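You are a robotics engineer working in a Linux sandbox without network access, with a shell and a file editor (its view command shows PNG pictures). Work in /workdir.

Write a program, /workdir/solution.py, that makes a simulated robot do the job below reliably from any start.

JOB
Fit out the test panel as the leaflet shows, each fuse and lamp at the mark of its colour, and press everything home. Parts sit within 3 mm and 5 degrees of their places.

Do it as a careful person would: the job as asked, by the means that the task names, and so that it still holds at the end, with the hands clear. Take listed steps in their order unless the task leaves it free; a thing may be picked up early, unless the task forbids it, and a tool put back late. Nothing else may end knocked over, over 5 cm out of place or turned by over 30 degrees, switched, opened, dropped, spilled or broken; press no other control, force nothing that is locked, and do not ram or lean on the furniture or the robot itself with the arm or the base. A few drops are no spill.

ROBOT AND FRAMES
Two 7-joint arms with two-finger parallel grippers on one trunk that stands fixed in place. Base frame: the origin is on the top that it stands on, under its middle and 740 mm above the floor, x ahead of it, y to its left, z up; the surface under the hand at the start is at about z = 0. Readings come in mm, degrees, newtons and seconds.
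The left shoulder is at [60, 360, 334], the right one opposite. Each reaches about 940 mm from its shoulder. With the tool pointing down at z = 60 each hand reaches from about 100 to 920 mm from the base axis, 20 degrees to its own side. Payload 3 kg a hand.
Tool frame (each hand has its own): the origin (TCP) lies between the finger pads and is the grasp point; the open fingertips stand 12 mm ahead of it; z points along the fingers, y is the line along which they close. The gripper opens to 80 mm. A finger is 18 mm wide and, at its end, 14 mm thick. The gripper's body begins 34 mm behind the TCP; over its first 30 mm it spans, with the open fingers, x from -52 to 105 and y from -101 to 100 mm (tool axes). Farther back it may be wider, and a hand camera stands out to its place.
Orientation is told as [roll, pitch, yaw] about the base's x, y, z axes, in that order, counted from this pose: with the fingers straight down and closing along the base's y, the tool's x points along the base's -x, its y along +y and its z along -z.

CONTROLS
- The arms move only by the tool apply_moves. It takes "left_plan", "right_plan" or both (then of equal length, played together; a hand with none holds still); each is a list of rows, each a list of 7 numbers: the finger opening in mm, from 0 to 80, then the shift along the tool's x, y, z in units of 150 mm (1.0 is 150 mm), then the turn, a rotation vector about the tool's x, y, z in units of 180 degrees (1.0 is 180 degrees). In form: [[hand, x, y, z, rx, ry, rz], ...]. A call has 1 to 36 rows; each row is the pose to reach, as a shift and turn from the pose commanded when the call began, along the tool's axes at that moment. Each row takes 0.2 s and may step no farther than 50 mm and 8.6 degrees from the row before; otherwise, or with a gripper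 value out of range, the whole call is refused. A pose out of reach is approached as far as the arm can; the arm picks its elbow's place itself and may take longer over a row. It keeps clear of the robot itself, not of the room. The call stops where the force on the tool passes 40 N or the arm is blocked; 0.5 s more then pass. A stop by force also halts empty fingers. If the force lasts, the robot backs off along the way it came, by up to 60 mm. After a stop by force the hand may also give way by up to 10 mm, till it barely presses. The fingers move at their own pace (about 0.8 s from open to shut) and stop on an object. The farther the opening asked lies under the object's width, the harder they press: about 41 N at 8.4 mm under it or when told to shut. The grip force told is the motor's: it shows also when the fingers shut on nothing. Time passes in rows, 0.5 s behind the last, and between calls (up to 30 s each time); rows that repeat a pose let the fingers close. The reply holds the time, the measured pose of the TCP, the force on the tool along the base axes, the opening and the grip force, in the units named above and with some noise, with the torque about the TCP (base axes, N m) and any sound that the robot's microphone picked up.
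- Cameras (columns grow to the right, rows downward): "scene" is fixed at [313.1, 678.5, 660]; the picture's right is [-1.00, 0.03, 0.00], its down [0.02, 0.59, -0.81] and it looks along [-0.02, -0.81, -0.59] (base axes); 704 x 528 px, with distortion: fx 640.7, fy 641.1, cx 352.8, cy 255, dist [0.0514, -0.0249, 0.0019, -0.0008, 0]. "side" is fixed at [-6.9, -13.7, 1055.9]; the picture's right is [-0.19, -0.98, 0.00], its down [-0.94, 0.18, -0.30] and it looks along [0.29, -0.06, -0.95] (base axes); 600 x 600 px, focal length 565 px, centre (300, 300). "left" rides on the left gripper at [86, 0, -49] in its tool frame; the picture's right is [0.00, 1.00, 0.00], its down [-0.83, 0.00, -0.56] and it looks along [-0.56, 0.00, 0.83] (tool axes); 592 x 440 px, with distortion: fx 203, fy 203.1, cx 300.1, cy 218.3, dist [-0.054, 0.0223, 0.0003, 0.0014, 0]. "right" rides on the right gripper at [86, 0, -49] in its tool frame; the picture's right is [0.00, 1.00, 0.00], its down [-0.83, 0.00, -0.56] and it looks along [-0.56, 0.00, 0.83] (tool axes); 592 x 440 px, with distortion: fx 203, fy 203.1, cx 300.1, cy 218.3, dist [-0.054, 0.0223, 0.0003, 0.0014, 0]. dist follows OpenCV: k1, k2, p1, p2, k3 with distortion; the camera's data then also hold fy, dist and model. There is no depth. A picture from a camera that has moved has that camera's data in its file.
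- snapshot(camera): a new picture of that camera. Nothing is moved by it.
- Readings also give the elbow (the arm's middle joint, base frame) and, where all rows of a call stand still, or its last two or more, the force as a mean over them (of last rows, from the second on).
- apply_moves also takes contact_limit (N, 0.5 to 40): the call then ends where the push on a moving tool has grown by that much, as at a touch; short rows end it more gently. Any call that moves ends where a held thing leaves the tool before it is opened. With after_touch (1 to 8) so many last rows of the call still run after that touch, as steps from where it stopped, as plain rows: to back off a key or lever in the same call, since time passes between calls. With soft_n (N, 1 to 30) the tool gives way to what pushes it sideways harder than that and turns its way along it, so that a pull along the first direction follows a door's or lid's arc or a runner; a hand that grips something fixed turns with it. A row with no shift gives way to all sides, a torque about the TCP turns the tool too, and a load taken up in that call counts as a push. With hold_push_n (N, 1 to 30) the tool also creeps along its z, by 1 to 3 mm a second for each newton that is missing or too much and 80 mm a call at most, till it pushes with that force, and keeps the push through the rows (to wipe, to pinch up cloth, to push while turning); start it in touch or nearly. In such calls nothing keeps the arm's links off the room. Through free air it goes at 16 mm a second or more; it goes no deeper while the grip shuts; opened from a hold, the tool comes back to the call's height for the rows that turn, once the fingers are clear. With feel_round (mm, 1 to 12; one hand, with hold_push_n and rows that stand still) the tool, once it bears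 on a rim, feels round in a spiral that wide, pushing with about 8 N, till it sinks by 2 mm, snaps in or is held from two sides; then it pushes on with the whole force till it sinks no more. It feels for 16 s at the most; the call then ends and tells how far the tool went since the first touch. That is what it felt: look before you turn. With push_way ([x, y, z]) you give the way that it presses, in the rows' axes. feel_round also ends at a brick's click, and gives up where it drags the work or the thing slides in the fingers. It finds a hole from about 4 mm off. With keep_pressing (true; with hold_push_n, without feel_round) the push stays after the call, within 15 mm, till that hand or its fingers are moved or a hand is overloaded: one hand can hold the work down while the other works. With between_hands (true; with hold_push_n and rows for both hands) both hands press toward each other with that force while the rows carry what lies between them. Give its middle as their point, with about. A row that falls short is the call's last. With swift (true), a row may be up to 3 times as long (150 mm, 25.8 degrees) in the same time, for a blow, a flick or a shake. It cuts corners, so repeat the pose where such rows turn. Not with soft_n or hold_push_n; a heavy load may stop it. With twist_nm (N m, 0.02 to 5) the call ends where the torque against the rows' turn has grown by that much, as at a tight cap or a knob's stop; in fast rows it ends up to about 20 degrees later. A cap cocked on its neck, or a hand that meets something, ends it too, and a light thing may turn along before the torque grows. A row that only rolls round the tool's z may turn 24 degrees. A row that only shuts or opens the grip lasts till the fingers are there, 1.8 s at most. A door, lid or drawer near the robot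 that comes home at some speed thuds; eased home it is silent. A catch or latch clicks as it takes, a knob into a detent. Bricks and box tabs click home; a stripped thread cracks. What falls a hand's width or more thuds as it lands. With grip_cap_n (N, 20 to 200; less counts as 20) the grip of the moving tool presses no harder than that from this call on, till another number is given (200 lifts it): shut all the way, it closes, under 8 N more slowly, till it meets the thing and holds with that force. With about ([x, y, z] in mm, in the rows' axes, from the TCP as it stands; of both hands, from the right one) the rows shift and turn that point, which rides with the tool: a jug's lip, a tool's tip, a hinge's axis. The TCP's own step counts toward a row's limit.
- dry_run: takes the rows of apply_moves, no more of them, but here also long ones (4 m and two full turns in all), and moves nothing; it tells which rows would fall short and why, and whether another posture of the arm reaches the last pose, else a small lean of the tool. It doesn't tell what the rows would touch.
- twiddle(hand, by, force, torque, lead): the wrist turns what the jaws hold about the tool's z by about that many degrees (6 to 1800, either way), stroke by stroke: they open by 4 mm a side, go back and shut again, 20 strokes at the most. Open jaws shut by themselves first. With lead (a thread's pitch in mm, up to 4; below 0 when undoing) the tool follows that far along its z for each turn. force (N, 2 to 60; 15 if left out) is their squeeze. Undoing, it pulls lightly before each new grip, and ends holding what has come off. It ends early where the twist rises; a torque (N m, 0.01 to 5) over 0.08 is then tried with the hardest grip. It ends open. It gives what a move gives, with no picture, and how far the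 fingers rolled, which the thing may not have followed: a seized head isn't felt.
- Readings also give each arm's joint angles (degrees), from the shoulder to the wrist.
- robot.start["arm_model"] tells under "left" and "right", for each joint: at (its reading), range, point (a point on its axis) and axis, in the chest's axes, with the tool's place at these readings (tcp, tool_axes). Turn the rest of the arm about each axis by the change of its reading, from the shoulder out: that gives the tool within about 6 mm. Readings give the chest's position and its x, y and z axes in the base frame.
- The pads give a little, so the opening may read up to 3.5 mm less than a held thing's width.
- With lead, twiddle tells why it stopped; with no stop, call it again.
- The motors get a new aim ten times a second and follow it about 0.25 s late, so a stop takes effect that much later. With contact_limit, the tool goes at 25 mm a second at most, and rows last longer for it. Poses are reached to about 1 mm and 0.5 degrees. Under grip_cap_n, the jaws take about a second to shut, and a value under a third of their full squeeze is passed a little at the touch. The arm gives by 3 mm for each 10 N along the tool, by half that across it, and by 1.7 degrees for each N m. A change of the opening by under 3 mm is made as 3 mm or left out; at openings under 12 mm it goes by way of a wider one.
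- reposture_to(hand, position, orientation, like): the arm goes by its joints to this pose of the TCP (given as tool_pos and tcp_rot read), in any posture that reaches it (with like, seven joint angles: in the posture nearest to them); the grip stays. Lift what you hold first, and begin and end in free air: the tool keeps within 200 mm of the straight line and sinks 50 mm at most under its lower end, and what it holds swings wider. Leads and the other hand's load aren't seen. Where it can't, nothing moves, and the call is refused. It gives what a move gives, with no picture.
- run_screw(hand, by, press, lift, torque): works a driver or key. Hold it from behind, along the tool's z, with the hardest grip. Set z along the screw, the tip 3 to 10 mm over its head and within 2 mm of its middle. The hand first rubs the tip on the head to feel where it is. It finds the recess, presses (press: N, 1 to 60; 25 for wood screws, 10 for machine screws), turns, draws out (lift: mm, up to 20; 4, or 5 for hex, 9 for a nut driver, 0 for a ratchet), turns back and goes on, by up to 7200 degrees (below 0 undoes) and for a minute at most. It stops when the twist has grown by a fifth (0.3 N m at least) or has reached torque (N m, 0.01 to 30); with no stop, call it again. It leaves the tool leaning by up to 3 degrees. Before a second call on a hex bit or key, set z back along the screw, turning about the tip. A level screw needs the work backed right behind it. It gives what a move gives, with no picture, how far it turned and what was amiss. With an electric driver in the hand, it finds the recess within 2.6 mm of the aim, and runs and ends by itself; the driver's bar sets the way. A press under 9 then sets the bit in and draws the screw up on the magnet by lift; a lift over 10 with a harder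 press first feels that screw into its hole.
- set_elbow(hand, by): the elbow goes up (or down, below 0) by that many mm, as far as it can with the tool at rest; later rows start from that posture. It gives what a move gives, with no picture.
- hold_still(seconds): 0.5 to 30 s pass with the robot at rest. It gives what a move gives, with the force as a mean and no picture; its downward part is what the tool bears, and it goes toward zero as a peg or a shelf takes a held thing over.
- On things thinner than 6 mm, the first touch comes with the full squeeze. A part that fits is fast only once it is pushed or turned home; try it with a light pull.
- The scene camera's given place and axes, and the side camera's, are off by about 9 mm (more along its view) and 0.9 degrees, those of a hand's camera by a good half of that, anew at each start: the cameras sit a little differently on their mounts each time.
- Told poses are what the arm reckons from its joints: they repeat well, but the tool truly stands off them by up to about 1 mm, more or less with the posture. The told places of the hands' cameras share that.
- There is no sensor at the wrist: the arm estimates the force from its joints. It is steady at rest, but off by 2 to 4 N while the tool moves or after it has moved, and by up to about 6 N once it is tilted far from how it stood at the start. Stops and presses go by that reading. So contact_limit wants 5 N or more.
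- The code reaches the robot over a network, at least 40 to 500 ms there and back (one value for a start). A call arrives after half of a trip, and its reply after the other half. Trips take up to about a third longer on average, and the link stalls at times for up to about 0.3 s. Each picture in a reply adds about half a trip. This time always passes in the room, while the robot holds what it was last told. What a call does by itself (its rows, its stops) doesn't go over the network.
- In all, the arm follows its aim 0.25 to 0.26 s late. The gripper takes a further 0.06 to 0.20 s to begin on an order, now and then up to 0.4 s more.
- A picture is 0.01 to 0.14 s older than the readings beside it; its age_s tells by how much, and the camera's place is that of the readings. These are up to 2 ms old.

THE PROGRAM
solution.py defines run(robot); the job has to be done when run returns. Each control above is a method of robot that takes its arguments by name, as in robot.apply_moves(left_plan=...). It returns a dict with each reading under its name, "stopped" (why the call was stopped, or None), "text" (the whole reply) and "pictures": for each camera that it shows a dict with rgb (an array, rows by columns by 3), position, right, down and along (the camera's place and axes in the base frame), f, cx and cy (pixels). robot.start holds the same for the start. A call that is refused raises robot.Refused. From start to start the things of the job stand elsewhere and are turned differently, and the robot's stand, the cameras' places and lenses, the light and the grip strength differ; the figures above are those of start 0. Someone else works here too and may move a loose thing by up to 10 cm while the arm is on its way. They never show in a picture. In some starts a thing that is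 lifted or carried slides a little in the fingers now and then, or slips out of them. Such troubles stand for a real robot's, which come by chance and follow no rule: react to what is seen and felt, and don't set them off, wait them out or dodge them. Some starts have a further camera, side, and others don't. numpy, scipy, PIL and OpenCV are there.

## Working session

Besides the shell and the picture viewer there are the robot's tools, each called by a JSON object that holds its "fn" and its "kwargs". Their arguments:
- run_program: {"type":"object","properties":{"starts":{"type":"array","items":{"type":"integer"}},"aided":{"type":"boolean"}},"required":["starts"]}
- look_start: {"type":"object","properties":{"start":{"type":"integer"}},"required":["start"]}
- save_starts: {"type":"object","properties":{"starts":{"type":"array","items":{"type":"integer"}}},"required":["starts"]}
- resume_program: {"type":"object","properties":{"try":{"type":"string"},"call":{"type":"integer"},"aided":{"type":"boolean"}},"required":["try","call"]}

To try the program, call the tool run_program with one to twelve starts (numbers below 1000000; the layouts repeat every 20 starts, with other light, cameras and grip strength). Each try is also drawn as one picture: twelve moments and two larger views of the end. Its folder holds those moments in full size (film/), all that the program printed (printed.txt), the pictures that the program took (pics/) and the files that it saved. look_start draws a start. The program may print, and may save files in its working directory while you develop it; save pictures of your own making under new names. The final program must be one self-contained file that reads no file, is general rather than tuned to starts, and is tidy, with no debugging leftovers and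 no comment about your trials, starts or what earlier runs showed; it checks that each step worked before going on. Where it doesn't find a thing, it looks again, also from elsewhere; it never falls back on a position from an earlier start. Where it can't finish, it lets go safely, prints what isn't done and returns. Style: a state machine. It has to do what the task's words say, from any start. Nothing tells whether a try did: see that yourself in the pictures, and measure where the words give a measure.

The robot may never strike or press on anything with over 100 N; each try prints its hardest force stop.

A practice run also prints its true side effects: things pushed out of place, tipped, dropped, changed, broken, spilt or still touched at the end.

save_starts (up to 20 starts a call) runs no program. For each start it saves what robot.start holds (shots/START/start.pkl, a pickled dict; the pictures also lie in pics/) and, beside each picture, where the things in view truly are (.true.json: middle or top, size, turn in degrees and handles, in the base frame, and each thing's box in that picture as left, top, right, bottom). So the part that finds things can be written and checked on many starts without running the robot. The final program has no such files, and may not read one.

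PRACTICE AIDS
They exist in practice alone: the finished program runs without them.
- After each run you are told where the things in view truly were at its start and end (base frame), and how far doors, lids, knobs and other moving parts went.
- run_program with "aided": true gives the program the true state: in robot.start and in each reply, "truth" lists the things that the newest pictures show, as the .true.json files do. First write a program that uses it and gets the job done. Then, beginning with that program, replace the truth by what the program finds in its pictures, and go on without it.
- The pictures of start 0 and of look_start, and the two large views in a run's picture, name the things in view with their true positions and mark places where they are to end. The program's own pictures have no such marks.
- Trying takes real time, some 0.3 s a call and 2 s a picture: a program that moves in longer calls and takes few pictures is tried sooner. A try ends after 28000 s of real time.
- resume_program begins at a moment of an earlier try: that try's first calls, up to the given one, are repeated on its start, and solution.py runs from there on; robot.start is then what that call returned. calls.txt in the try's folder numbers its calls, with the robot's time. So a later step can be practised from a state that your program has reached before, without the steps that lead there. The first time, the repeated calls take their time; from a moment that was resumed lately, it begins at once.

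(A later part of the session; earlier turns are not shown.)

View /workdir/pics/all_side0.png

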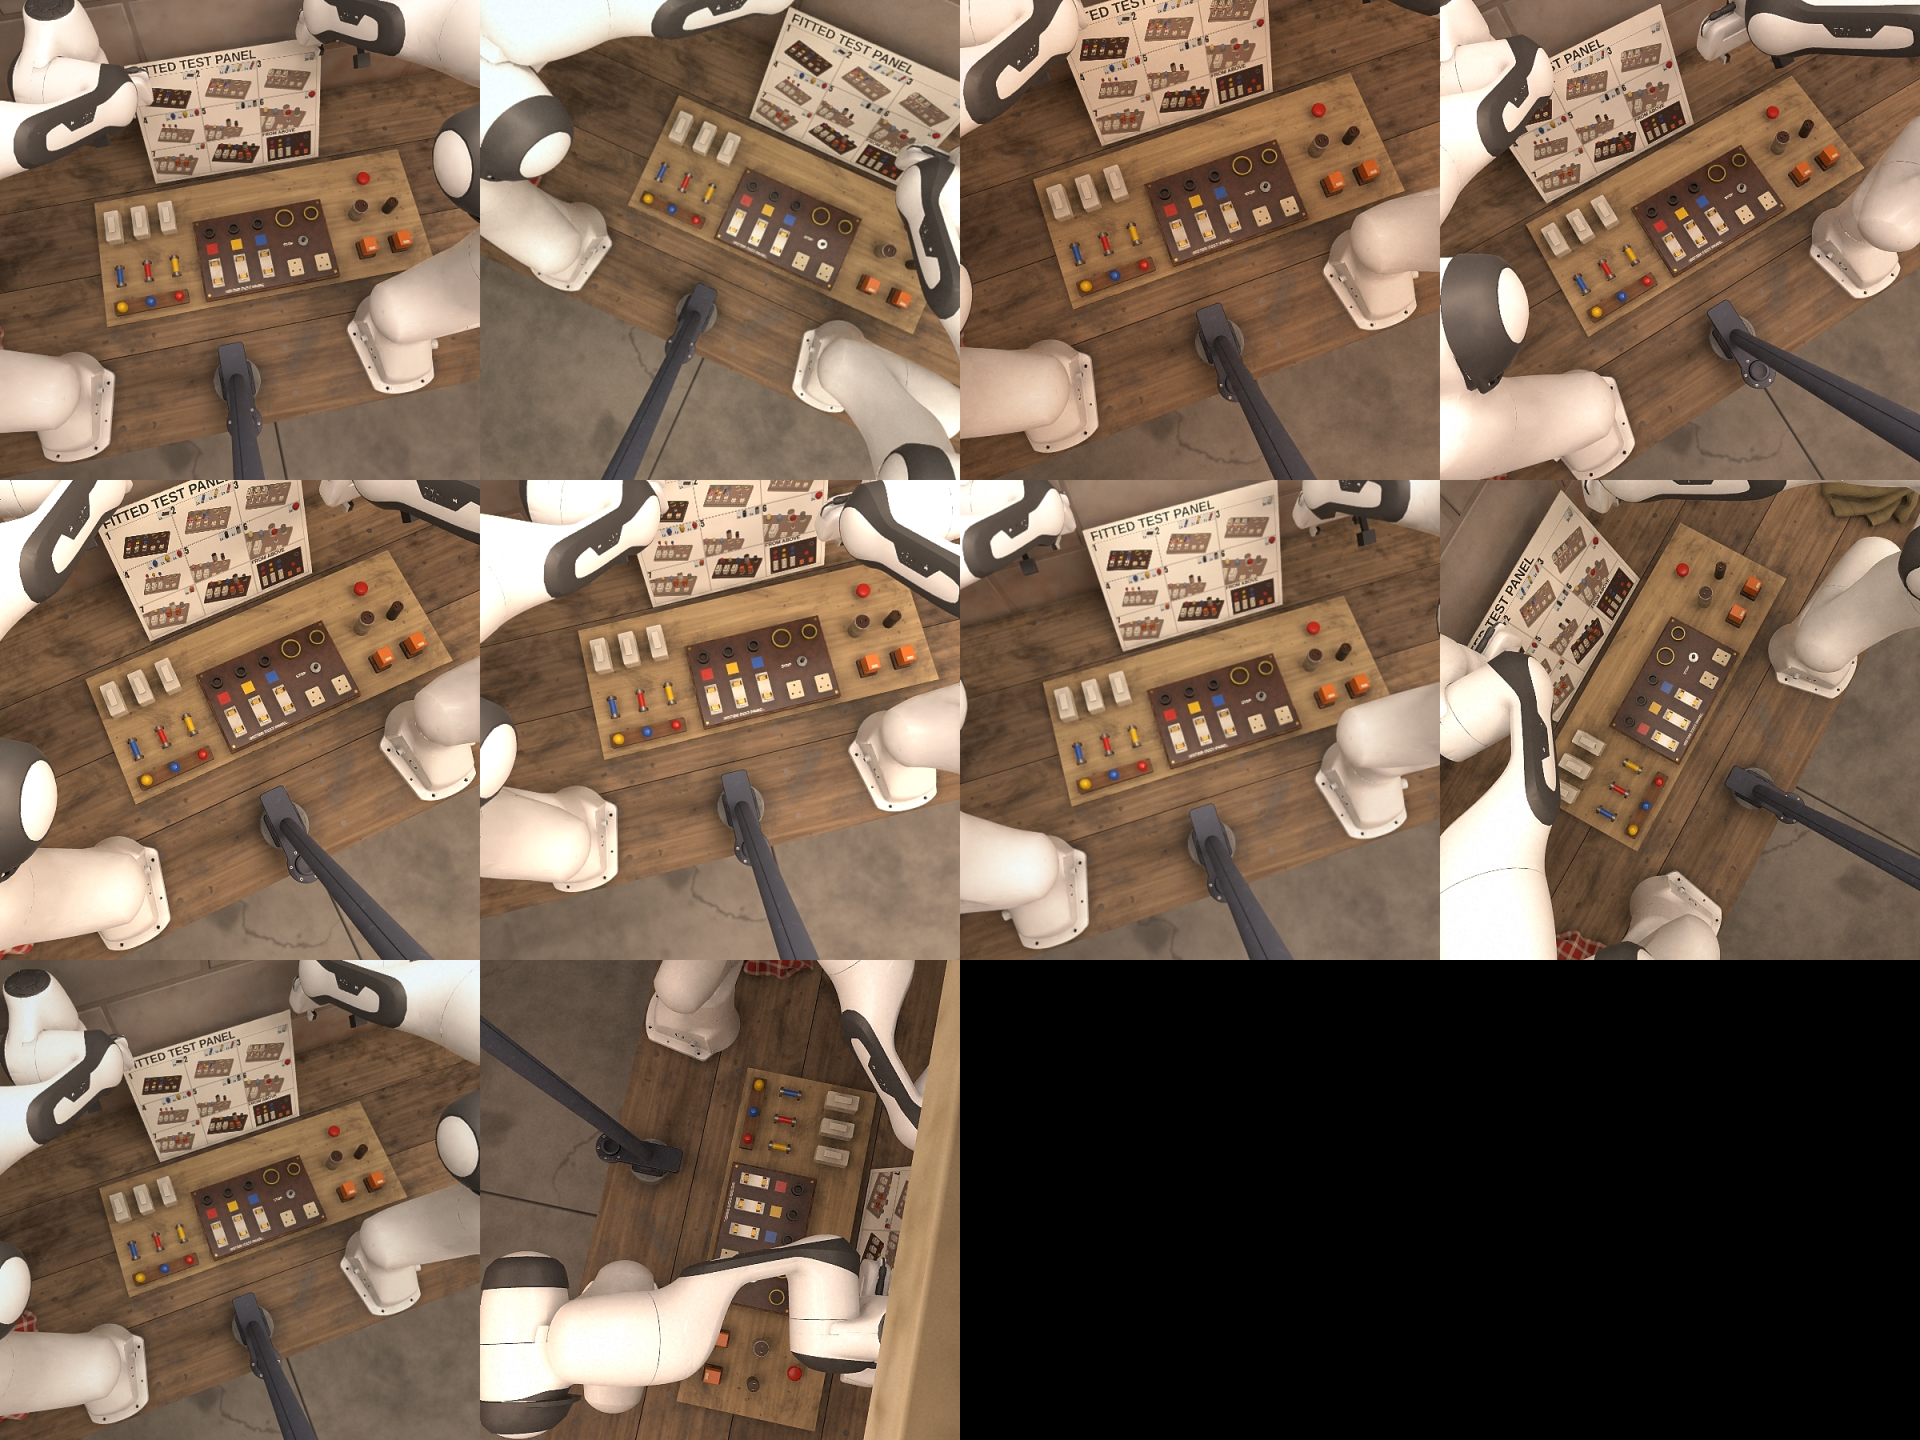

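View /workdir/pics/all_scene0.png

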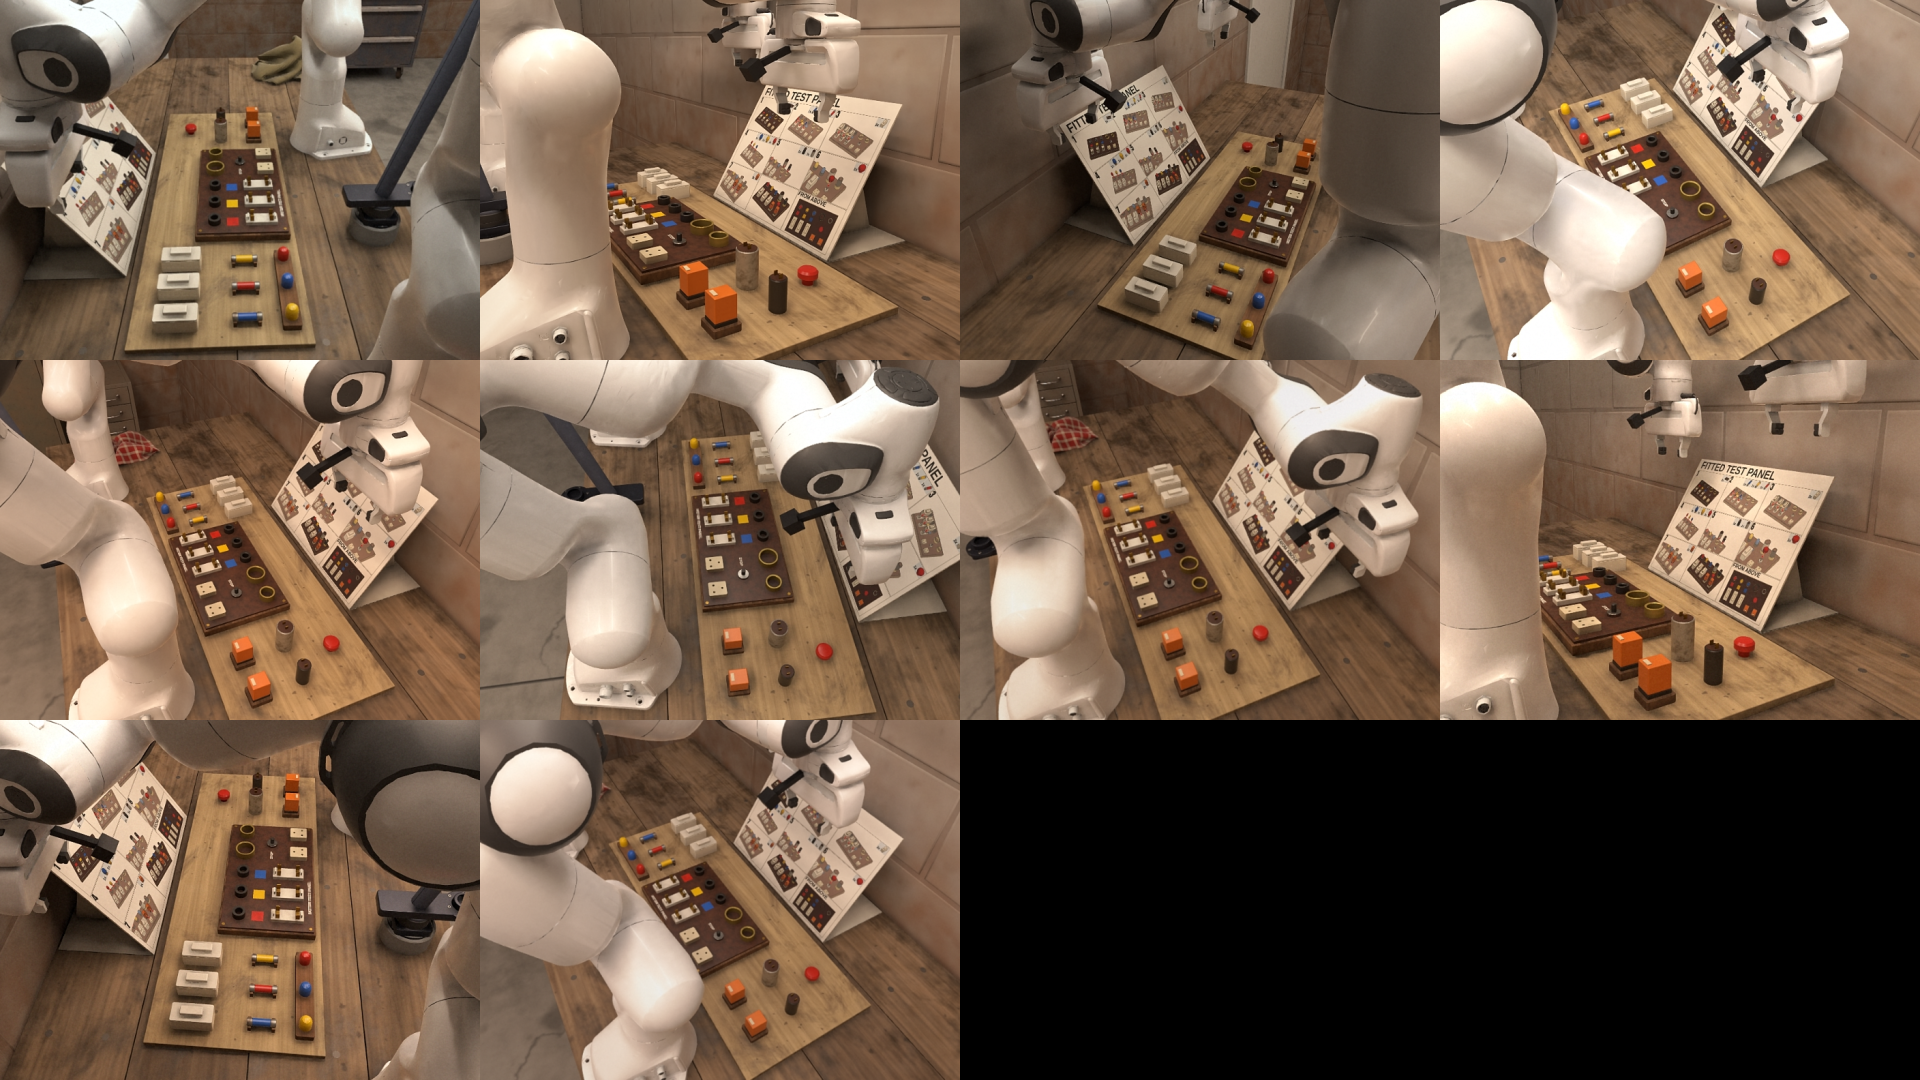

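```bash
cd /workdir; python3 -c "
import json,glob,pickle,collections
C=collections.defaultdict(list)
for s in range(20):
    th={}
    for f in glob.glob(f'shots/{s}/pics/*.true.json'):
        for t in json.load(open(f))['things']:
            th[(t['name'],tuple(t['centre']),t['yaw'],t['tilt'],tuple(t['size']))]=t
            if set(t)-{'name','centre','size','yaw','tilt','foot_top_z','box'}: print(t)
    for k in th: C[k].append(s)
for k in sorted(C): print(k,C[k])
"
```

```text
('big can capacitor', (325.0, -355.0, 47.0), -90.0, 0, (35.0, 35.0, 70.0)) [0, 1, 2, 3, 4, 5, 6, 7, 8, 9, 10, 11, 12, 13, 14, 15, 16, 17, 18, 19]
('blue fuse', (280.0, 224.0, 24.0), -90.0, 9, (14.0, 51.0, 14.0)) [0, 1, 2, 3, 4, 5, 6, 7, 8, 9, 10, 11, 12, 13, 14, 15, 16, 17, 18, 19]
('blue pilot lamp', (205.0, 160.0, 31.0), -90.0, 0, (22.0, 22.0, 38.0)) [0, 1, 2, 3, 4, 5, 6, 7, 8, 9, 10, 11, 12, 13, 14, 15, 16, 17, 18, 19]
('mushroom knob', (410.0, -395.0, 25.0), -90.0, 0, (32.0, 32.0, 26.0)) [0, 1, 2, 3, 4, 5, 6, 7, 8, 9, 10, 11, 12, 13, 14, 15, 16, 17, 18, 19]
('panel parts board', (325.0, -120.0, 13.0), -90.0, 0, (780.0, 310.0, 26.0)) [0, 1, 6, 7, 10, 12, 14, 15, 16, 17, 18, 19]
('plug-in relay', (235.0, -435.0, 40.0), -90.0, 0, (28.0, 34.0, 54.0)) [0, 1, 2, 3, 4, 5, 6, 7, 8, 9, 10, 11, 12, 13, 14, 15, 16, 17, 18, 19]
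('plug-in relay', (235.0, -355.0, 40.0), -90.0, 0, (28.0, 34.0, 54.0)) [0, 1, 2, 3, 4, 5, 6, 7, 8, 9, 10, 11, 12, 13, 14, 15, 16, 17, 18, 19]
('porcelain fuse cover', (400.0, 95.0, 33.0), -90.0, 0, (34.0, 73.0, 42.0)) [0, 1, 2, 3, 4, 5, 6, 7, 8, 9, 10, 11, 12, 13, 14, 15, 16, 17, 18, 19]
('porcelain fuse cover', (400.0, 160.0, 33.0), -90.0, 0, (34.0, 73.0, 42.0)) [0, 1, 2, 3, 4, 5, 6, 7, 8, 9, 10, 11, 12, 13, 14, 15, 16, 17, 18, 19]
('porcelain fuse cover', (400.0, 225.0, 33.0), -90.0, 0, (34.0, 73.0, 42.0)) [0, 1, 2, 3, 4, 5, 6, 7, 8, 9, 10, 11, 12, 13, 14, 15, 16, 17, 18, 19]
('red fuse', (280.0, 159.0, 24.0), -90.0, 9, (14.0, 51.0, 14.0)) [0, 1, 2, 3, 4, 5, 6, 7, 8, 9, 10, 11, 12, 13, 14, 15, 16, 17, 18, 19]
('red pilot lamp', (205.0, 95.0, 31.0), -90.0, 0, (22.0, 22.0, 38.0)) [0, 1, 2, 3, 4, 5, 6, 7, 8, 9, 10, 11, 12, 13, 14, 15, 16, 17, 18, 19]
('small can capacitor', (325.0, -435.0, 41.0), -90.0, 0, (26.0, 26.0, 58.0)) [0, 1, 2, 3, 4, 5, 6, 7, 8, 9, 10, 11, 12, 13, 14, 15, 16, 17, 18, 19]
('test panel', (280.0, -120.0, 36.0), -90.0, 0, (316.0, 196.0, 48.0)) [3, 4, 5, 9, 11, 13]
('test panel leaflet', (595.0, -129.0, 133.0), -90.0, 0, (420.0, 193.0, 265.0)) [1]
('test panel leaflet', (595.0, -120.0, 133.0), -90.0, 0, (420.0, 193.0, 265.0)) [7, 8, 9, 10, 11, 12, 13, 14, 15, 16, 17, 18, 19]
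('test panel leaflet', (596.0, -121.0, 133.0), -89.0, 0, (420.0, 193.0, 265.0)) [5]
('test panel leaflet', (597.0, -8.0, 133.0), -91.0, 0, (420.0, 193.0, 265.0)) [3]
('test panel leaflet', (599.0, -112.0, 133.0), -91.0, 0, (420.0, 193.0, 265.0)) [2]
('test panel leaflet', (599.0, -98.0, 133.0), -91.0, 0, (420.0, 193.0, 265.0)) [0]
('test panel leaflet', (601.0, -144.0, 133.0), -89.0, 0, (420.0, 193.0, 265.0)) [6]
('test panel leaflet', (601.0, -110.0, 133.0), -90.0, 0, (420.0, 193.0, 265.0)) [4]
('yellow fuse', (280.0, 94.0, 24.0), -90.0, 9, (14.0, 51.0, 14.0)) [0, 1, 2, 3, 4, 5, 6, 7, 8, 9, 10, 11, 12, 13, 14, 15, 16, 17, 18, 19]
('yellow pilot lamp', (205.0, 225.0, 31.0), -90.0, 0, (22.0, 22.0, 38.0)) [0, 1, 2, 3, 4, 5, 6, 7, 8, 9, 10, 11, 12, 13, 14, 15, 16, 17, 18, 19]
```

View /workdir/pics/all_side1.png

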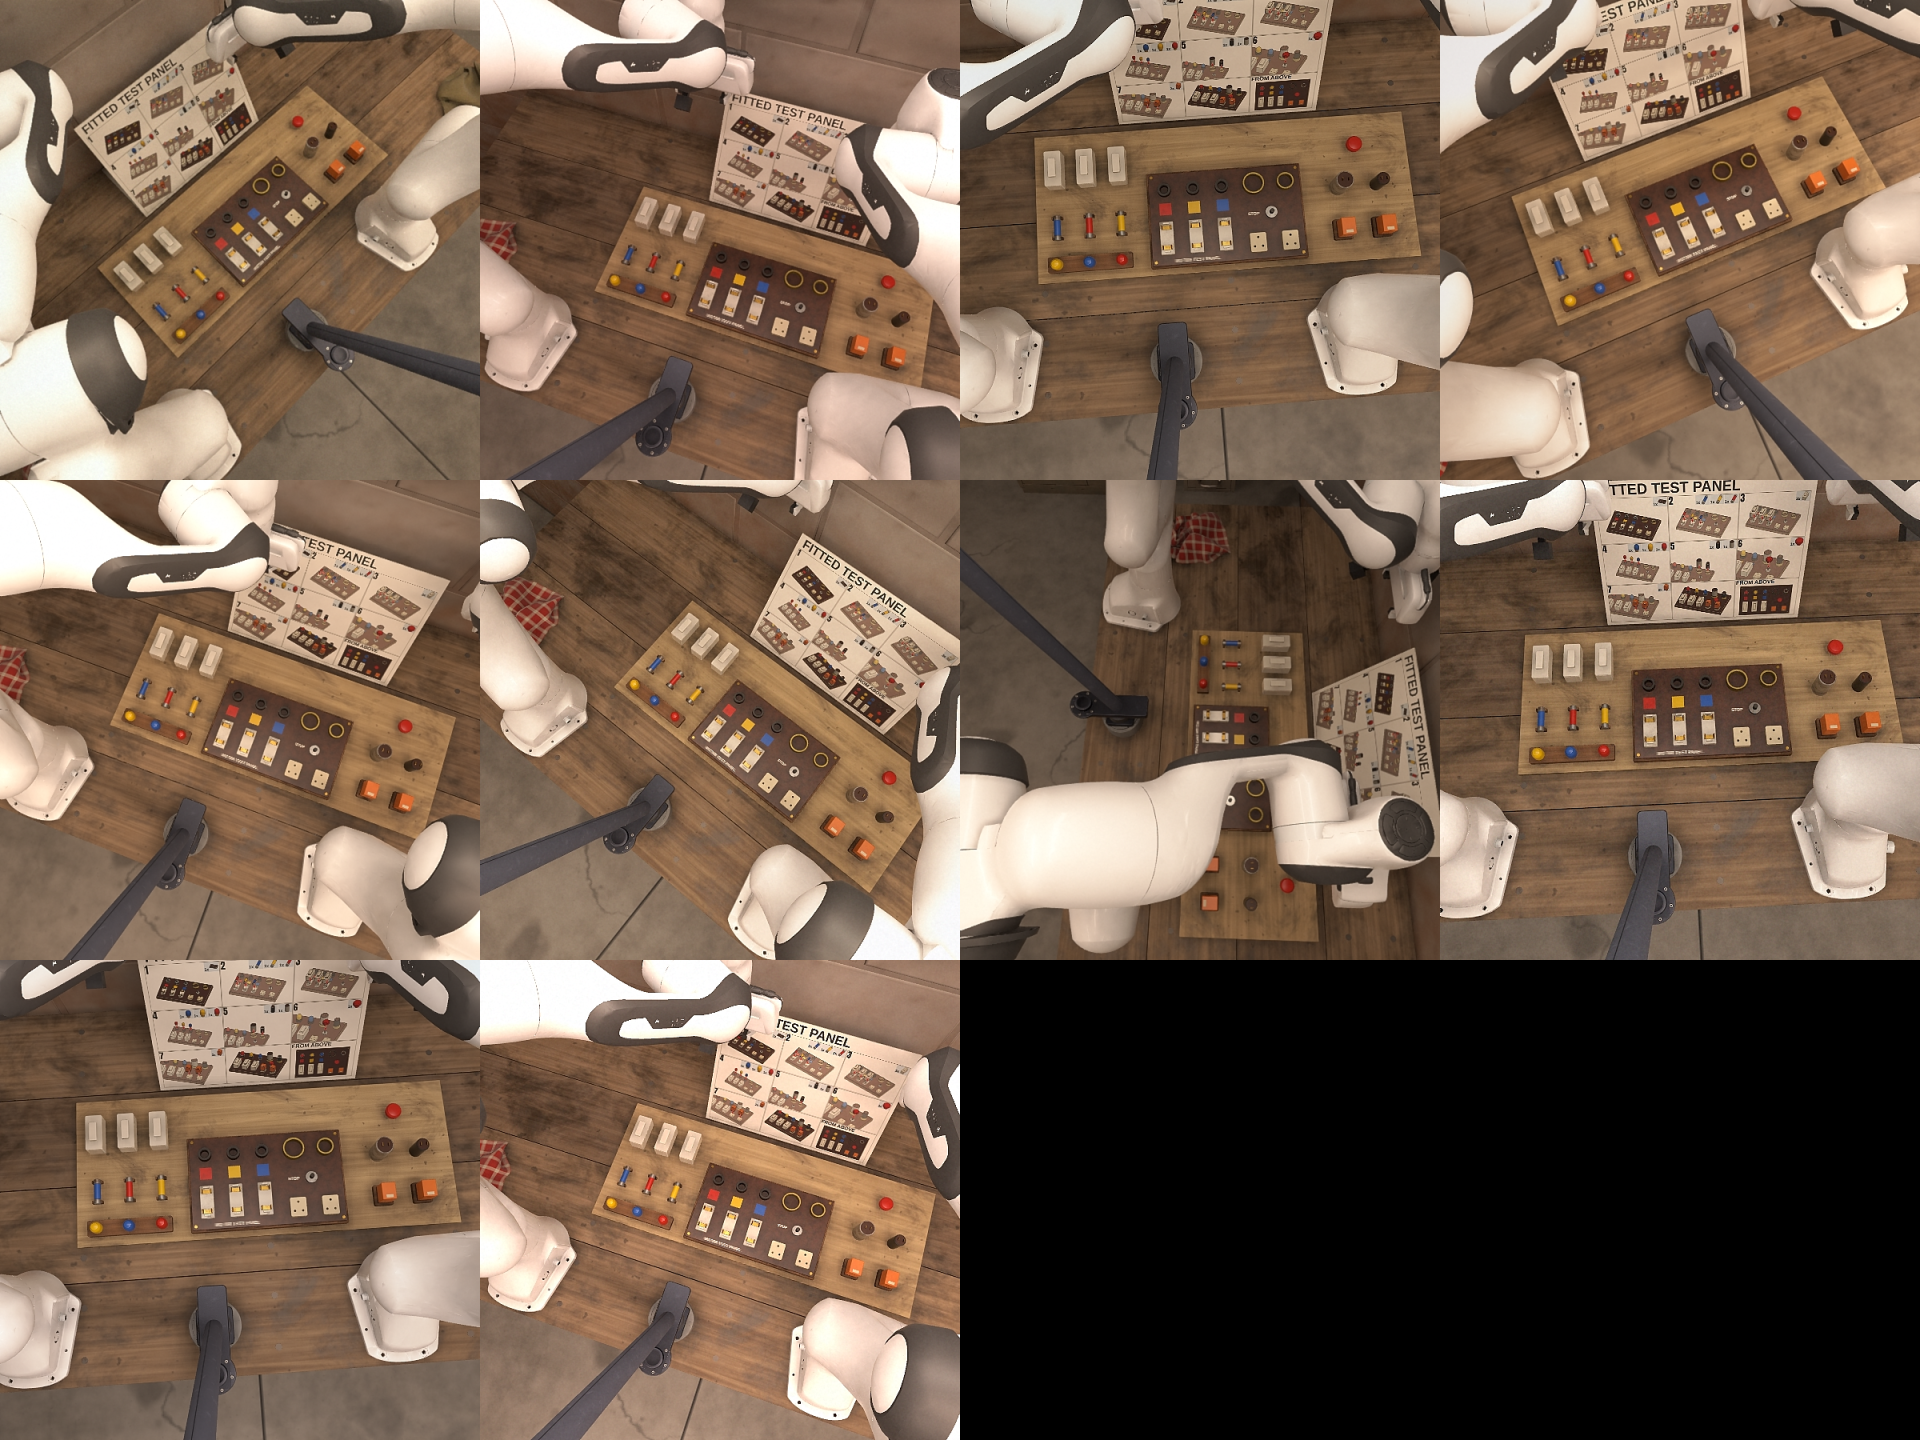

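{"fn": "look_start", "kwargs": {"start": 5}}

```text
t: 0.0
left_tool_pos: [549.3, 105.8, 261.2]
left_tcp_rot: [0.0, 0.0, 0.0]
left_contact_force: [0.0, 0.0, 0.0]
left_moment: [0.0, 0.0, 0.0]
left_opening: 80.1
left_gripper_force: 0.0
left_joint angles: [30.4, 5.2, -3.0, 123.0, 0.4, 51.8, 27.2]
left_elbow: [158.1, 308.0, 640.9]
right_tool_pos: [415.3, -319.6, 294.3]
right_tcp_rot: [0.0, -0.1, 0.1]
right_contact_force: [0.0, 0.0, 0.0]
right_moment: [0.0, 0.0, 0.0]
right_opening: 80.1
right_gripper_force: 0.0
right_joint angles: [3.2, -31.8, 3.2, 155.5, 2.1, 56.2, 4.7]
right_elbow: [-36.0, -360.9, 646.0]
chest position: [-0.1, 0.0, 333.9]
chest axes: [[1.0, 0.0004, 0.0], [-0.0004, 1.0, 0.0], [0.0, 0.0, 1.0]]
pictures: runs/002_start5/pics/000_scene.png, runs/002_start5/pics/000_right.png, runs/002_start5/pics/000_left.png, runs/002_start5/pics/000_side.png
```

View /workdir/runs/002_start5/pics/000_scene.png

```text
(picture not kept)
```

```bash
cd /workdir; ls runs runs/*; python3 -c "
import cv2
a=cv2.imread('shots/17/pics/000_side.png')[0:200,190:490]
b=cv2.imread('shots/1/pics/000_scene.png')[120:400,330:640]
cv2.imwrite('pics/leaf_a.png',cv2.resize(a,None,fx=5,fy=5,interpolation=cv2.INTER_CUBIC))
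cv2.imwrite('pics/leaf_b.png',cv2.resize(b,None,fx=4,fy=4,interpolation=cv2.INTER_CUBIC))
"
```

```text
runs:
002_start5

runs/002_start5:
pics
```

View /workdir/pics/leaf_b.png

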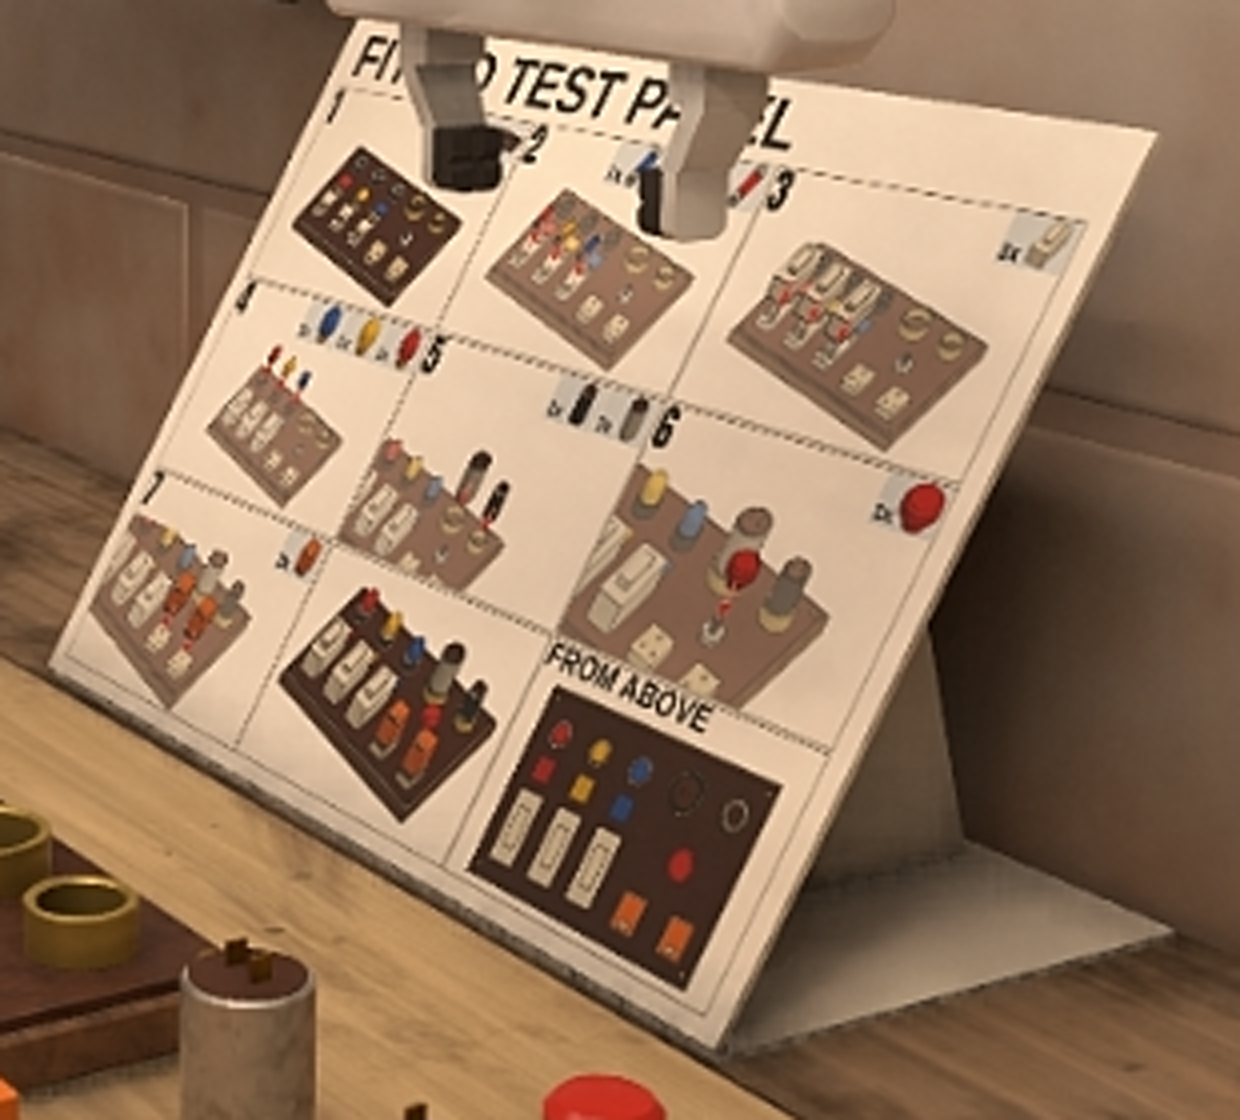

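```bash
mkdir -p /workdir/dev; cd /workdir; cat > dev/base.py <<'EOF'
import numpy as np, cv2, pickle, math, time
from scipy.spatial.transform import Rotation as Rot
DOWN = np.diag([-1.0, 1.0, -1.0])
def rot(roll=0, pitch=0, yaw=0):
    return Rot.from_euler('xyz', [roll, pitch, yaw], degrees=True).as_matrix() @ DOWN
LOG=[]
class Arm:
    def __init__(s, robot, side):
        s.robot, s.side = robot, side
        s.sync(robot.start); s.open=float(np.clip(robot.start[side+'_opening'],0,80))
    def sync(s, r):
        s.p = np.array(r[s.side+'_tool_pos'], float); s.R = rot(*r[s.side+'_tcp_rot'])
    def go(s, p=None, R=None, opening=None, step=45, hold=1, **kw):
        p = s.p if p is None else np.array(p, float); R = s.R if R is None else R
        if opening is not None: s.open=opening
        while True:
            d = s.R.T @ (p - s.p); w = Rot.from_matrix(s.R.T @ R).as_rotvec(degrees=True)
            n = max(1, int(np.ceil(max(np.linalg.norm(d)/step, np.linalg.norm(w)/8.0))))
            m = min(n, 36-hold)
            rows = [[float(s.open), *(d*i/n/150), *(w*i/n/180)] for i in range(1, m+1)]
            rows += [rows[-1]]*hold
            r = s.robot.apply_moves(**{s.side+'_plan': [[float(v) for v in x] for x in rows]}, **kw)
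            s.p = s.p + s.R @ d*m/n; s.R = s.R @ Rot.from_rotvec(w*m/n, degrees=True).as_matrix()
            if r['stopped']:
                print('STOP', r['stopped']); s.sync(r); break
            if m==n: break
        s.last=r
        return r
def show(tag, r, side):
    print(tag, 't',r['t'], r[side+'_tool_pos'], r[side+'_tcp_rot'], 'F',r[side+'_contact_force'], 'op',r[side+'_opening'], r[side+'_gripper_force'], 'J',r[side+'_joint angles'], list(r.get('pictures',{})), r['stopped'])
def keep(tag, r):
    LOG.append((tag, r))
def dump():
    pickle.dump(LOG, open('log.pkl','wb'))
EOF
cat > dev/e1.py <<'EOF'
def run(robot):
    L=Arm(robot,'left'); R=Arm(robot,'right')
    def look(A,tag,p,rr=(0,0,0)):
        r=A.go(p,rot(*rr),hold=2); show(tag,r,A.side)
        if A.side not in r.get('pictures',{}):
            r=robot.snapshot(camera=A.side)
        keep(tag,r); return r
    r=look(L,'L0',[400,160,280]); print(r['text'])
    look(R,'R0',[400,-400,280])
    look(L,'L1',[330,160,200])
    look(L,'L2',[280,160,110])
    look(L,'L3',[400,160,110])
    look(L,'L4',[330,-50,200])
    look(L,'L5',[280,-55,110])
    look(L,'L6',[350,-55,100])
    look(L,'L7',[420,-100,230],(0,-20,0))
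    look(L,'L8',[400,200,280])
    look(R,'R1',[330,-390,200])
    look(R,'R2',[270,-395,130])
    look(R,'R3',[380,-395,130])
    look(R,'R4',[330,-200,200])
    look(R,'R5',[270,-200,90])
    look(R,'R6',[350,-200,90])
    look(R,'R7',[400,-400,280])
    dump()
EOF
cat dev/base.py dev/e1.py > solution.py
```

```text
(no output)
```

{"fn": "run_program", "kwargs": {"starts": [0], "aided": true}}

```text
start 0: the program ran to its end; ended at 33 s after 34 calls; force stops 0; side effects: none; picture: runs/003_start0/film.png
truly, at the start (base frame, mm): big can capacitor middle [325.0, -355.0, 47.0], turned -90.0 degrees; small can capacitor middle [325.0, -435.0, 41.0], turned -90.0 degrees; red fuse middle [280.0, 159.0, 24.0], turned -90.0 degrees; yellow fuse middle [280.0, 94.0, 24.0], turned -90.0 degrees; blue fuse middle [280.0, 224.0, 24.0], turned -90.0 degrees; porcelain fuse cover middle [400.0, 225.0, 33.0], turned -90.0 degrees; porcelain fuse cover middle [400.0, 160.0, 33.0], turned -90.0 degrees; porcelain fuse cover middle [400.0, 95.0, 33.0], turned -90.0 degrees; red pilot lamp middle [205.0, 95.0, 31.0], turned -90.0 degrees; yellow pilot lamp middle [205.0, 225.0, 31.0], turned -90.0 degrees; blue pilot lamp middle [205.0, 160.0, 31.0], turned -90.0 degrees; mushroom knob middle [410.0, -395.0, 25.0], turned -90.0 degrees; plug-in relay middle [235.0, -355.0, 40.0], turned -90.0 degrees; plug-in relay middle [235.0, -435.0, 40.0], turned -90.0 degrees; test panel leaflet middle [599.0, -98.0, 133.0], turned -91.0 degrees; panel parts board middle [325.0, -120.0, 13.0], turned -90.0 degrees
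truly, at the end (base frame, mm): big can capacitor middle [325.0, -355.0, 47.0], turned -90.0 degrees; small can capacitor middle [325.0, -435.0, 41.0], turned -90.0 degrees; red fuse middle [280.0, 159.0, 24.0], turned -90.0 degrees; yellow fuse middle [280.0, 94.0, 24.0], turned -90.0 degrees; blue fuse middle [280.0, 224.0, 24.0], turned -90.0 degrees; porcelain fuse cover middle [400.0, 225.0, 33.0], turned -90.0 degrees; porcelain fuse cover middle [400.0, 160.0, 33.0], turned -90.0 degrees; porcelain fuse cover middle [400.0, 95.0, 33.0], turned -90.0 degrees; red pilot lamp middle [205.0, 95.0, 31.0], turned -90.0 degrees; yellow pilot lamp middle [205.0, 225.0, 31.0], turned -90.0 degrees; blue pilot lamp middle [205.0, 160.0, 31.0], turned -90.0 degrees; mushroom knob middle [410.0, -395.0, 25.0], turned -90.0 degrees; plug-in relay middle [235.0, -355.0, 40.0], turned -90.0 degrees; plug-in relay middle [235.0, -435.0, 40.0], turned -90.0 degrees; test panel leaflet middle [599.0, -98.0, 133.0], turned -91.0 degrees; panel parts board middle [325.0, -120.0, 13.0], turned -90.0 degrees
L0 t 1.8 [400.0, 160.3, 279.4] [0.0, 0.0, 0.0] F [-0.3, 0.6, -2.0] op 80.0 0.1 J [22.1, -23.2, 8.3, 150.8, 4.1, 52.3, 27.2] [] None
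taken
R0 t 4.1 [399.7, -399.5, 280.7] [0.0, 0.0, 0.0] F [0.0, 1.6, -0.2] op 80.0 0.0 J [-1.9, -33.8, -4.8, 159.1, -3.2, 54.7, -4.0] [] None
L1 t 5.8 [330.0, 160.2, 200.3] [0.0, 0.0, 0.0] F [-0.6, -1.0, 0.3] op 80.0 0.1 J [25.9, -25.0, 12.2, 165.8, 8.2, 39.0, 30.7] [] None
L2 t 7.9 [280.1, 160.1, 110.1] [0.0, 0.0, 0.0] F [-1.3, -1.2, -0.1] op 80.0 0.1 J [16.9, -12.8, 32.5, 173.7, 22.2, 18.4, 27.5] [] None
L3 t 9.6 [400.4, 160.4, 109.8] [0.0, 0.1, 0.0] F [-3.0, 0.0, 0.1] op 80.0 0.0 J [0.7, 2.3, 29.1, 157.2, -3.1, 20.8, 32.5] [] None
L4 t 12.0 [329.9, -50.5, 199.9] [0.0, 0.1, 0.0] F [-2.1, -0.2, -1.0] op 80.0 0.2 J [14.8, 2.5, 41.7, 138.0, -2.5, 40.2, 58.4] [] None
L5 t 13.7 [279.4, -54.9, 110.4] [0.0, 0.1, 0.0] F [-1.0, 0.8, -0.6] op 80.0 0.0 J [22.1, 14.3, 37.4, 142.9, -19.2, 27.0, 75.8] [] None
L6 t 15.2 [349.9, -54.9, 100.0] [0.0, 0.1, 0.0] F [-3.7, -0.5, -1.8] op 80.0 0.0 J [20.4, 20.5, 32.3, 135.4, -22.5, 29.0, 70.9] [] None
L7 t 17.2 [420.2, -99.5, 230.2] [-0.2, -19.9, 0.0] F [-2.4, -1.4, -0.7] op 80.0 0.1 J [26.9, 10.6, 27.9, 125.4, -35.0, 38.2, 80.4] [] None
L8 t 19.7 [399.9, 200.3, 279.8] [-0.2, 0.0, 0.0] F [-1.9, -1.2, -0.9] op 80.0 0.0 J [18.0, -26.9, 7.2, 153.9, 4.3, 52.8, 21.7] [] None
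R1 t 22.0 [329.9, -389.9, 200.5] [0.0, 0.0, 0.0] F [-0.4, 0.8, 0.0] op 80.0 0.1 J [31.6, -52.6, -49.4, 173.5, -46.0, 57.0, 25.7] [] None
R2 t 23.0 [321.0, -390.3, 189.4] [0.1, -0.1, -0.1] F [-0.1, -0.6, 0.4] op 80.0 0.1 J [40.4, -65.2, -62.6, 173.8, -60.2, 68.2, 34.5] [] None
R3 t 24.8 [431.3, -391.1, 189.3] [0.0, 0.0, 0.0] F [-1.0, -0.8, 0.0] op 80.0 0.0 J [65.3, -50.1, -75.6, 155.1, -59.2, 59.9, 37.2] [] None
R4 t 26.9 [380.7, -195.9, 260.1] [0.0, 0.0, 0.0] F [-0.5, -0.2, -1.1] op 80.0 0.0 J [82.6, -46.5, -55.4, 155.1, -41.9, 63.2, 59.7] [] None
R5 t 28.7 [321.0, -196.0, 150.0] [0.0, 0.0, 0.0] F [-0.3, 1.6, 0.6] op 80.0 0.0 J [84.0, -36.2, -65.6, 168.5, -53.4, 42.1, 68.3] [] None
R6 t 30.3 [401.5, -195.8, 149.5] [0.0, 0.0, 0.0] F [-1.0, 0.6, -0.4] op 80.0 0.0 J [97.2, -28.3, -79.7, 156.7, -47.6, 39.2, 59.2] [] None
R7 t 32.9 [450.8, -395.8, 339.7] [0.0, 0.0, 0.0] F [-1.0, -0.6, -0.7] op 80.0 0.0 J [63.1, -55.1, -56.1, 141.9, -43.7, 80.3, 31.8] [] None
```

```bash
cd /workdir; ls runs/003_start0 runs/003_start0/pics | head -80; cat runs/003_start0/calls.txt | head -20; python3 -c "
import pickle,cv2,numpy as np
L=pickle.load(open('runs/003_start0/log.pkl','rb'))
print(L[0][1].keys())
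print(L[3][1].get('truth'))
for tag,r in L:
    for c,p in r['pictures'].items():
        cv2.imwrite(f'pics/e1_{tag}.png',cv2.resize(p['rgb'][::-1,::-1,::-1],None,fx=2.5,fy=2.5,interpolation=cv2.INTER_CUBIC))
"
```

```text
runs/003_start0:
calls.txt
film
film.png
log.pkl
pics
printed.txt
solution.py

runs/003_start0/pics:
000_left.json
000_left.png
000_right.json
000_right.png
000_scene.json
000_scene.png
000_side.json
000_side.png
002_left.json
002_left.png
004_right.json
004_right.png
007_left.json
007_left.png
009_left.json
009_left.png
011_left.json
011_left.png
014_left.json
014_left.png
016_left.json
016_left.png
018_left.json
018_left.png
021_left.json
021_left.png
023_left.json
023_left.png
025_right.json
025_right.png
028_right.json
028_right.png
030_right.json
030_right.png
032_right.json
032_right.png
035_right.json
035_right.png
037_right.json
037_right.png
039_right.json
039_right.png
1 1.8 s apply_moves
2 2.0 s snapshot
3 4.1 s apply_moves
4 4.2 s snapshot
5 5.8 s apply_moves
6 5.9 s snapshot
7 7.9 s apply_moves
8 8.0 s snapshot
9 9.6 s apply_moves
10 9.7 s snapshot
11 12.0 s apply_moves
12 12.1 s snapshot
13 13.7 s apply_moves
14 13.8 s snapshot
15 15.2 s apply_moves
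16 15.3 s snapshot
17 17.2 s apply_moves
18 17.3 s snapshot
19 19.7 s apply_moves
20 19.8 s snapshot
dict_keys(['stopped', 'text', 'taken', 'truth', 'pictures'])
[{'name': 'big can capacitor', 'centre': [325.0, -355.0, 47.0], 'size': [35.0, 35.0, 70.0], 'yaw': -90.0, 'tilt': 0, 'foot_top_z': [12.0, 82.0]}, {'name': 'small can capacitor', 'centre': [325.0, -435.0, 41.0], 'size': [26.0, 26.0, 58.0], 'yaw': -90.0, 'tilt': 0, 'foot_top_z': [12.0, 70.0]}, {'name': 'red fuse', 'centre': [280.0, 159.0, 24.0], 'size': [14.0, 51.0, 14.0], 'yaw': -90.0, 'tilt': 9, 'foot_top_z': [16.0, 32.0]}, {'name': 'yellow fuse', 'centre': [280.0, 94.0, 24.0], 'size': [14.0, 51.0, 14.0], 'yaw': -90.0, 'tilt': 9, 'foot_top_z': [16.0, 32.0]}, {'name': 'blue fuse', 'centre': [280.0, 224.0, 24.0], 'size': [14.0, 51.0, 14.0], 'yaw': -90.0, 'tilt': 9, 'foot_top_z': [16.0, 32.0]}, {'name': 'porcelain fuse cover', 'centre': [400.0, 225.0, 33.0], 'size': [34.0, 73.0, 42.0], 'yaw': -90.0, 'tilt': 0, 'foot_top_z': [12.0, 54.0]}, {'name': 'porcelain fuse cover', 'centre': [400.0, 160.0, 33.0], 'size': [34.0, 73.0, 42.0], 'yaw': -90.0, 'tilt': 0, 'foot_top_z': [12.0, 54.0]}, {'name': 'porcelain fuse cover', 'centre': [400.0, 95.0, 33.0], 'size': [34.0, 73.0, 42.0], 'yaw': -90.0, 'tilt': 0, 'foot_top_z': [12.0, 54.0]}, {'name': 'red pilot lamp', 'centre': [205.0, 95.0, 31.0], 'size': [22.0, 22.0, 38.0], 'yaw': -90.0, 'tilt': 0, 'foot_top_z': [12.0, 51.0]}, {'name': 'yellow pilot lamp', 'centre': [205.0, 225.0, 31.0], 'size': [22.0, 22.0, 38.0], 'yaw': -90.0, 'tilt': 0, 'foot_top_z': [12.0, 51.0]}, {'name': 'blue pilot lamp', 'centre': [205.0, 160.0, 31.0], 'size': [22.0, 22.0, 38.0], 'yaw': -90.0, 'tilt': 0, 'foot_top_z': [12.0, 51.0]}, {'name': 'mushroom knob', 'centre': [410.0, -395.0, 25.0], 'size': [32.0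, 32.0, 26.0], 'yaw': -90.0, 'tilt': 0, 'foot_top_z': [12.0, 38.0]}, {'name': 'plug-in relay', 'centre': [235.0, -355.0, 40.0], 'size': [28.0, 34.0, 54.0], 'yaw': -90.0, 'tilt': 0, 'foot_top_z': [13.0, 67.0]}, {'name': 'plug-in relay', 'centre': [235.0, -435.0, 40.0], 'size': [28.0, 34.0, 54.0], 'yaw': -90.0, 'tilt': 0, 'foot_top_z': [13.0, 67.0]}, {'name': 'test panel', 'centre': [280.0, -120.0, 36.0], 'size': [316.0, 196.0, 48.0], 'yaw': -90.0, 'tilt': 0, 'foot_top_z': [12.0, 60.0]}, {'name': 'panel parts board', 'centre': [325.0, -120.0, 13.0], 'size': [780.0, 310.0, 26.0], 'yaw': -90.0, 'tilt': 0, 'foot_top_z': [0.0, 26.0]}]
```

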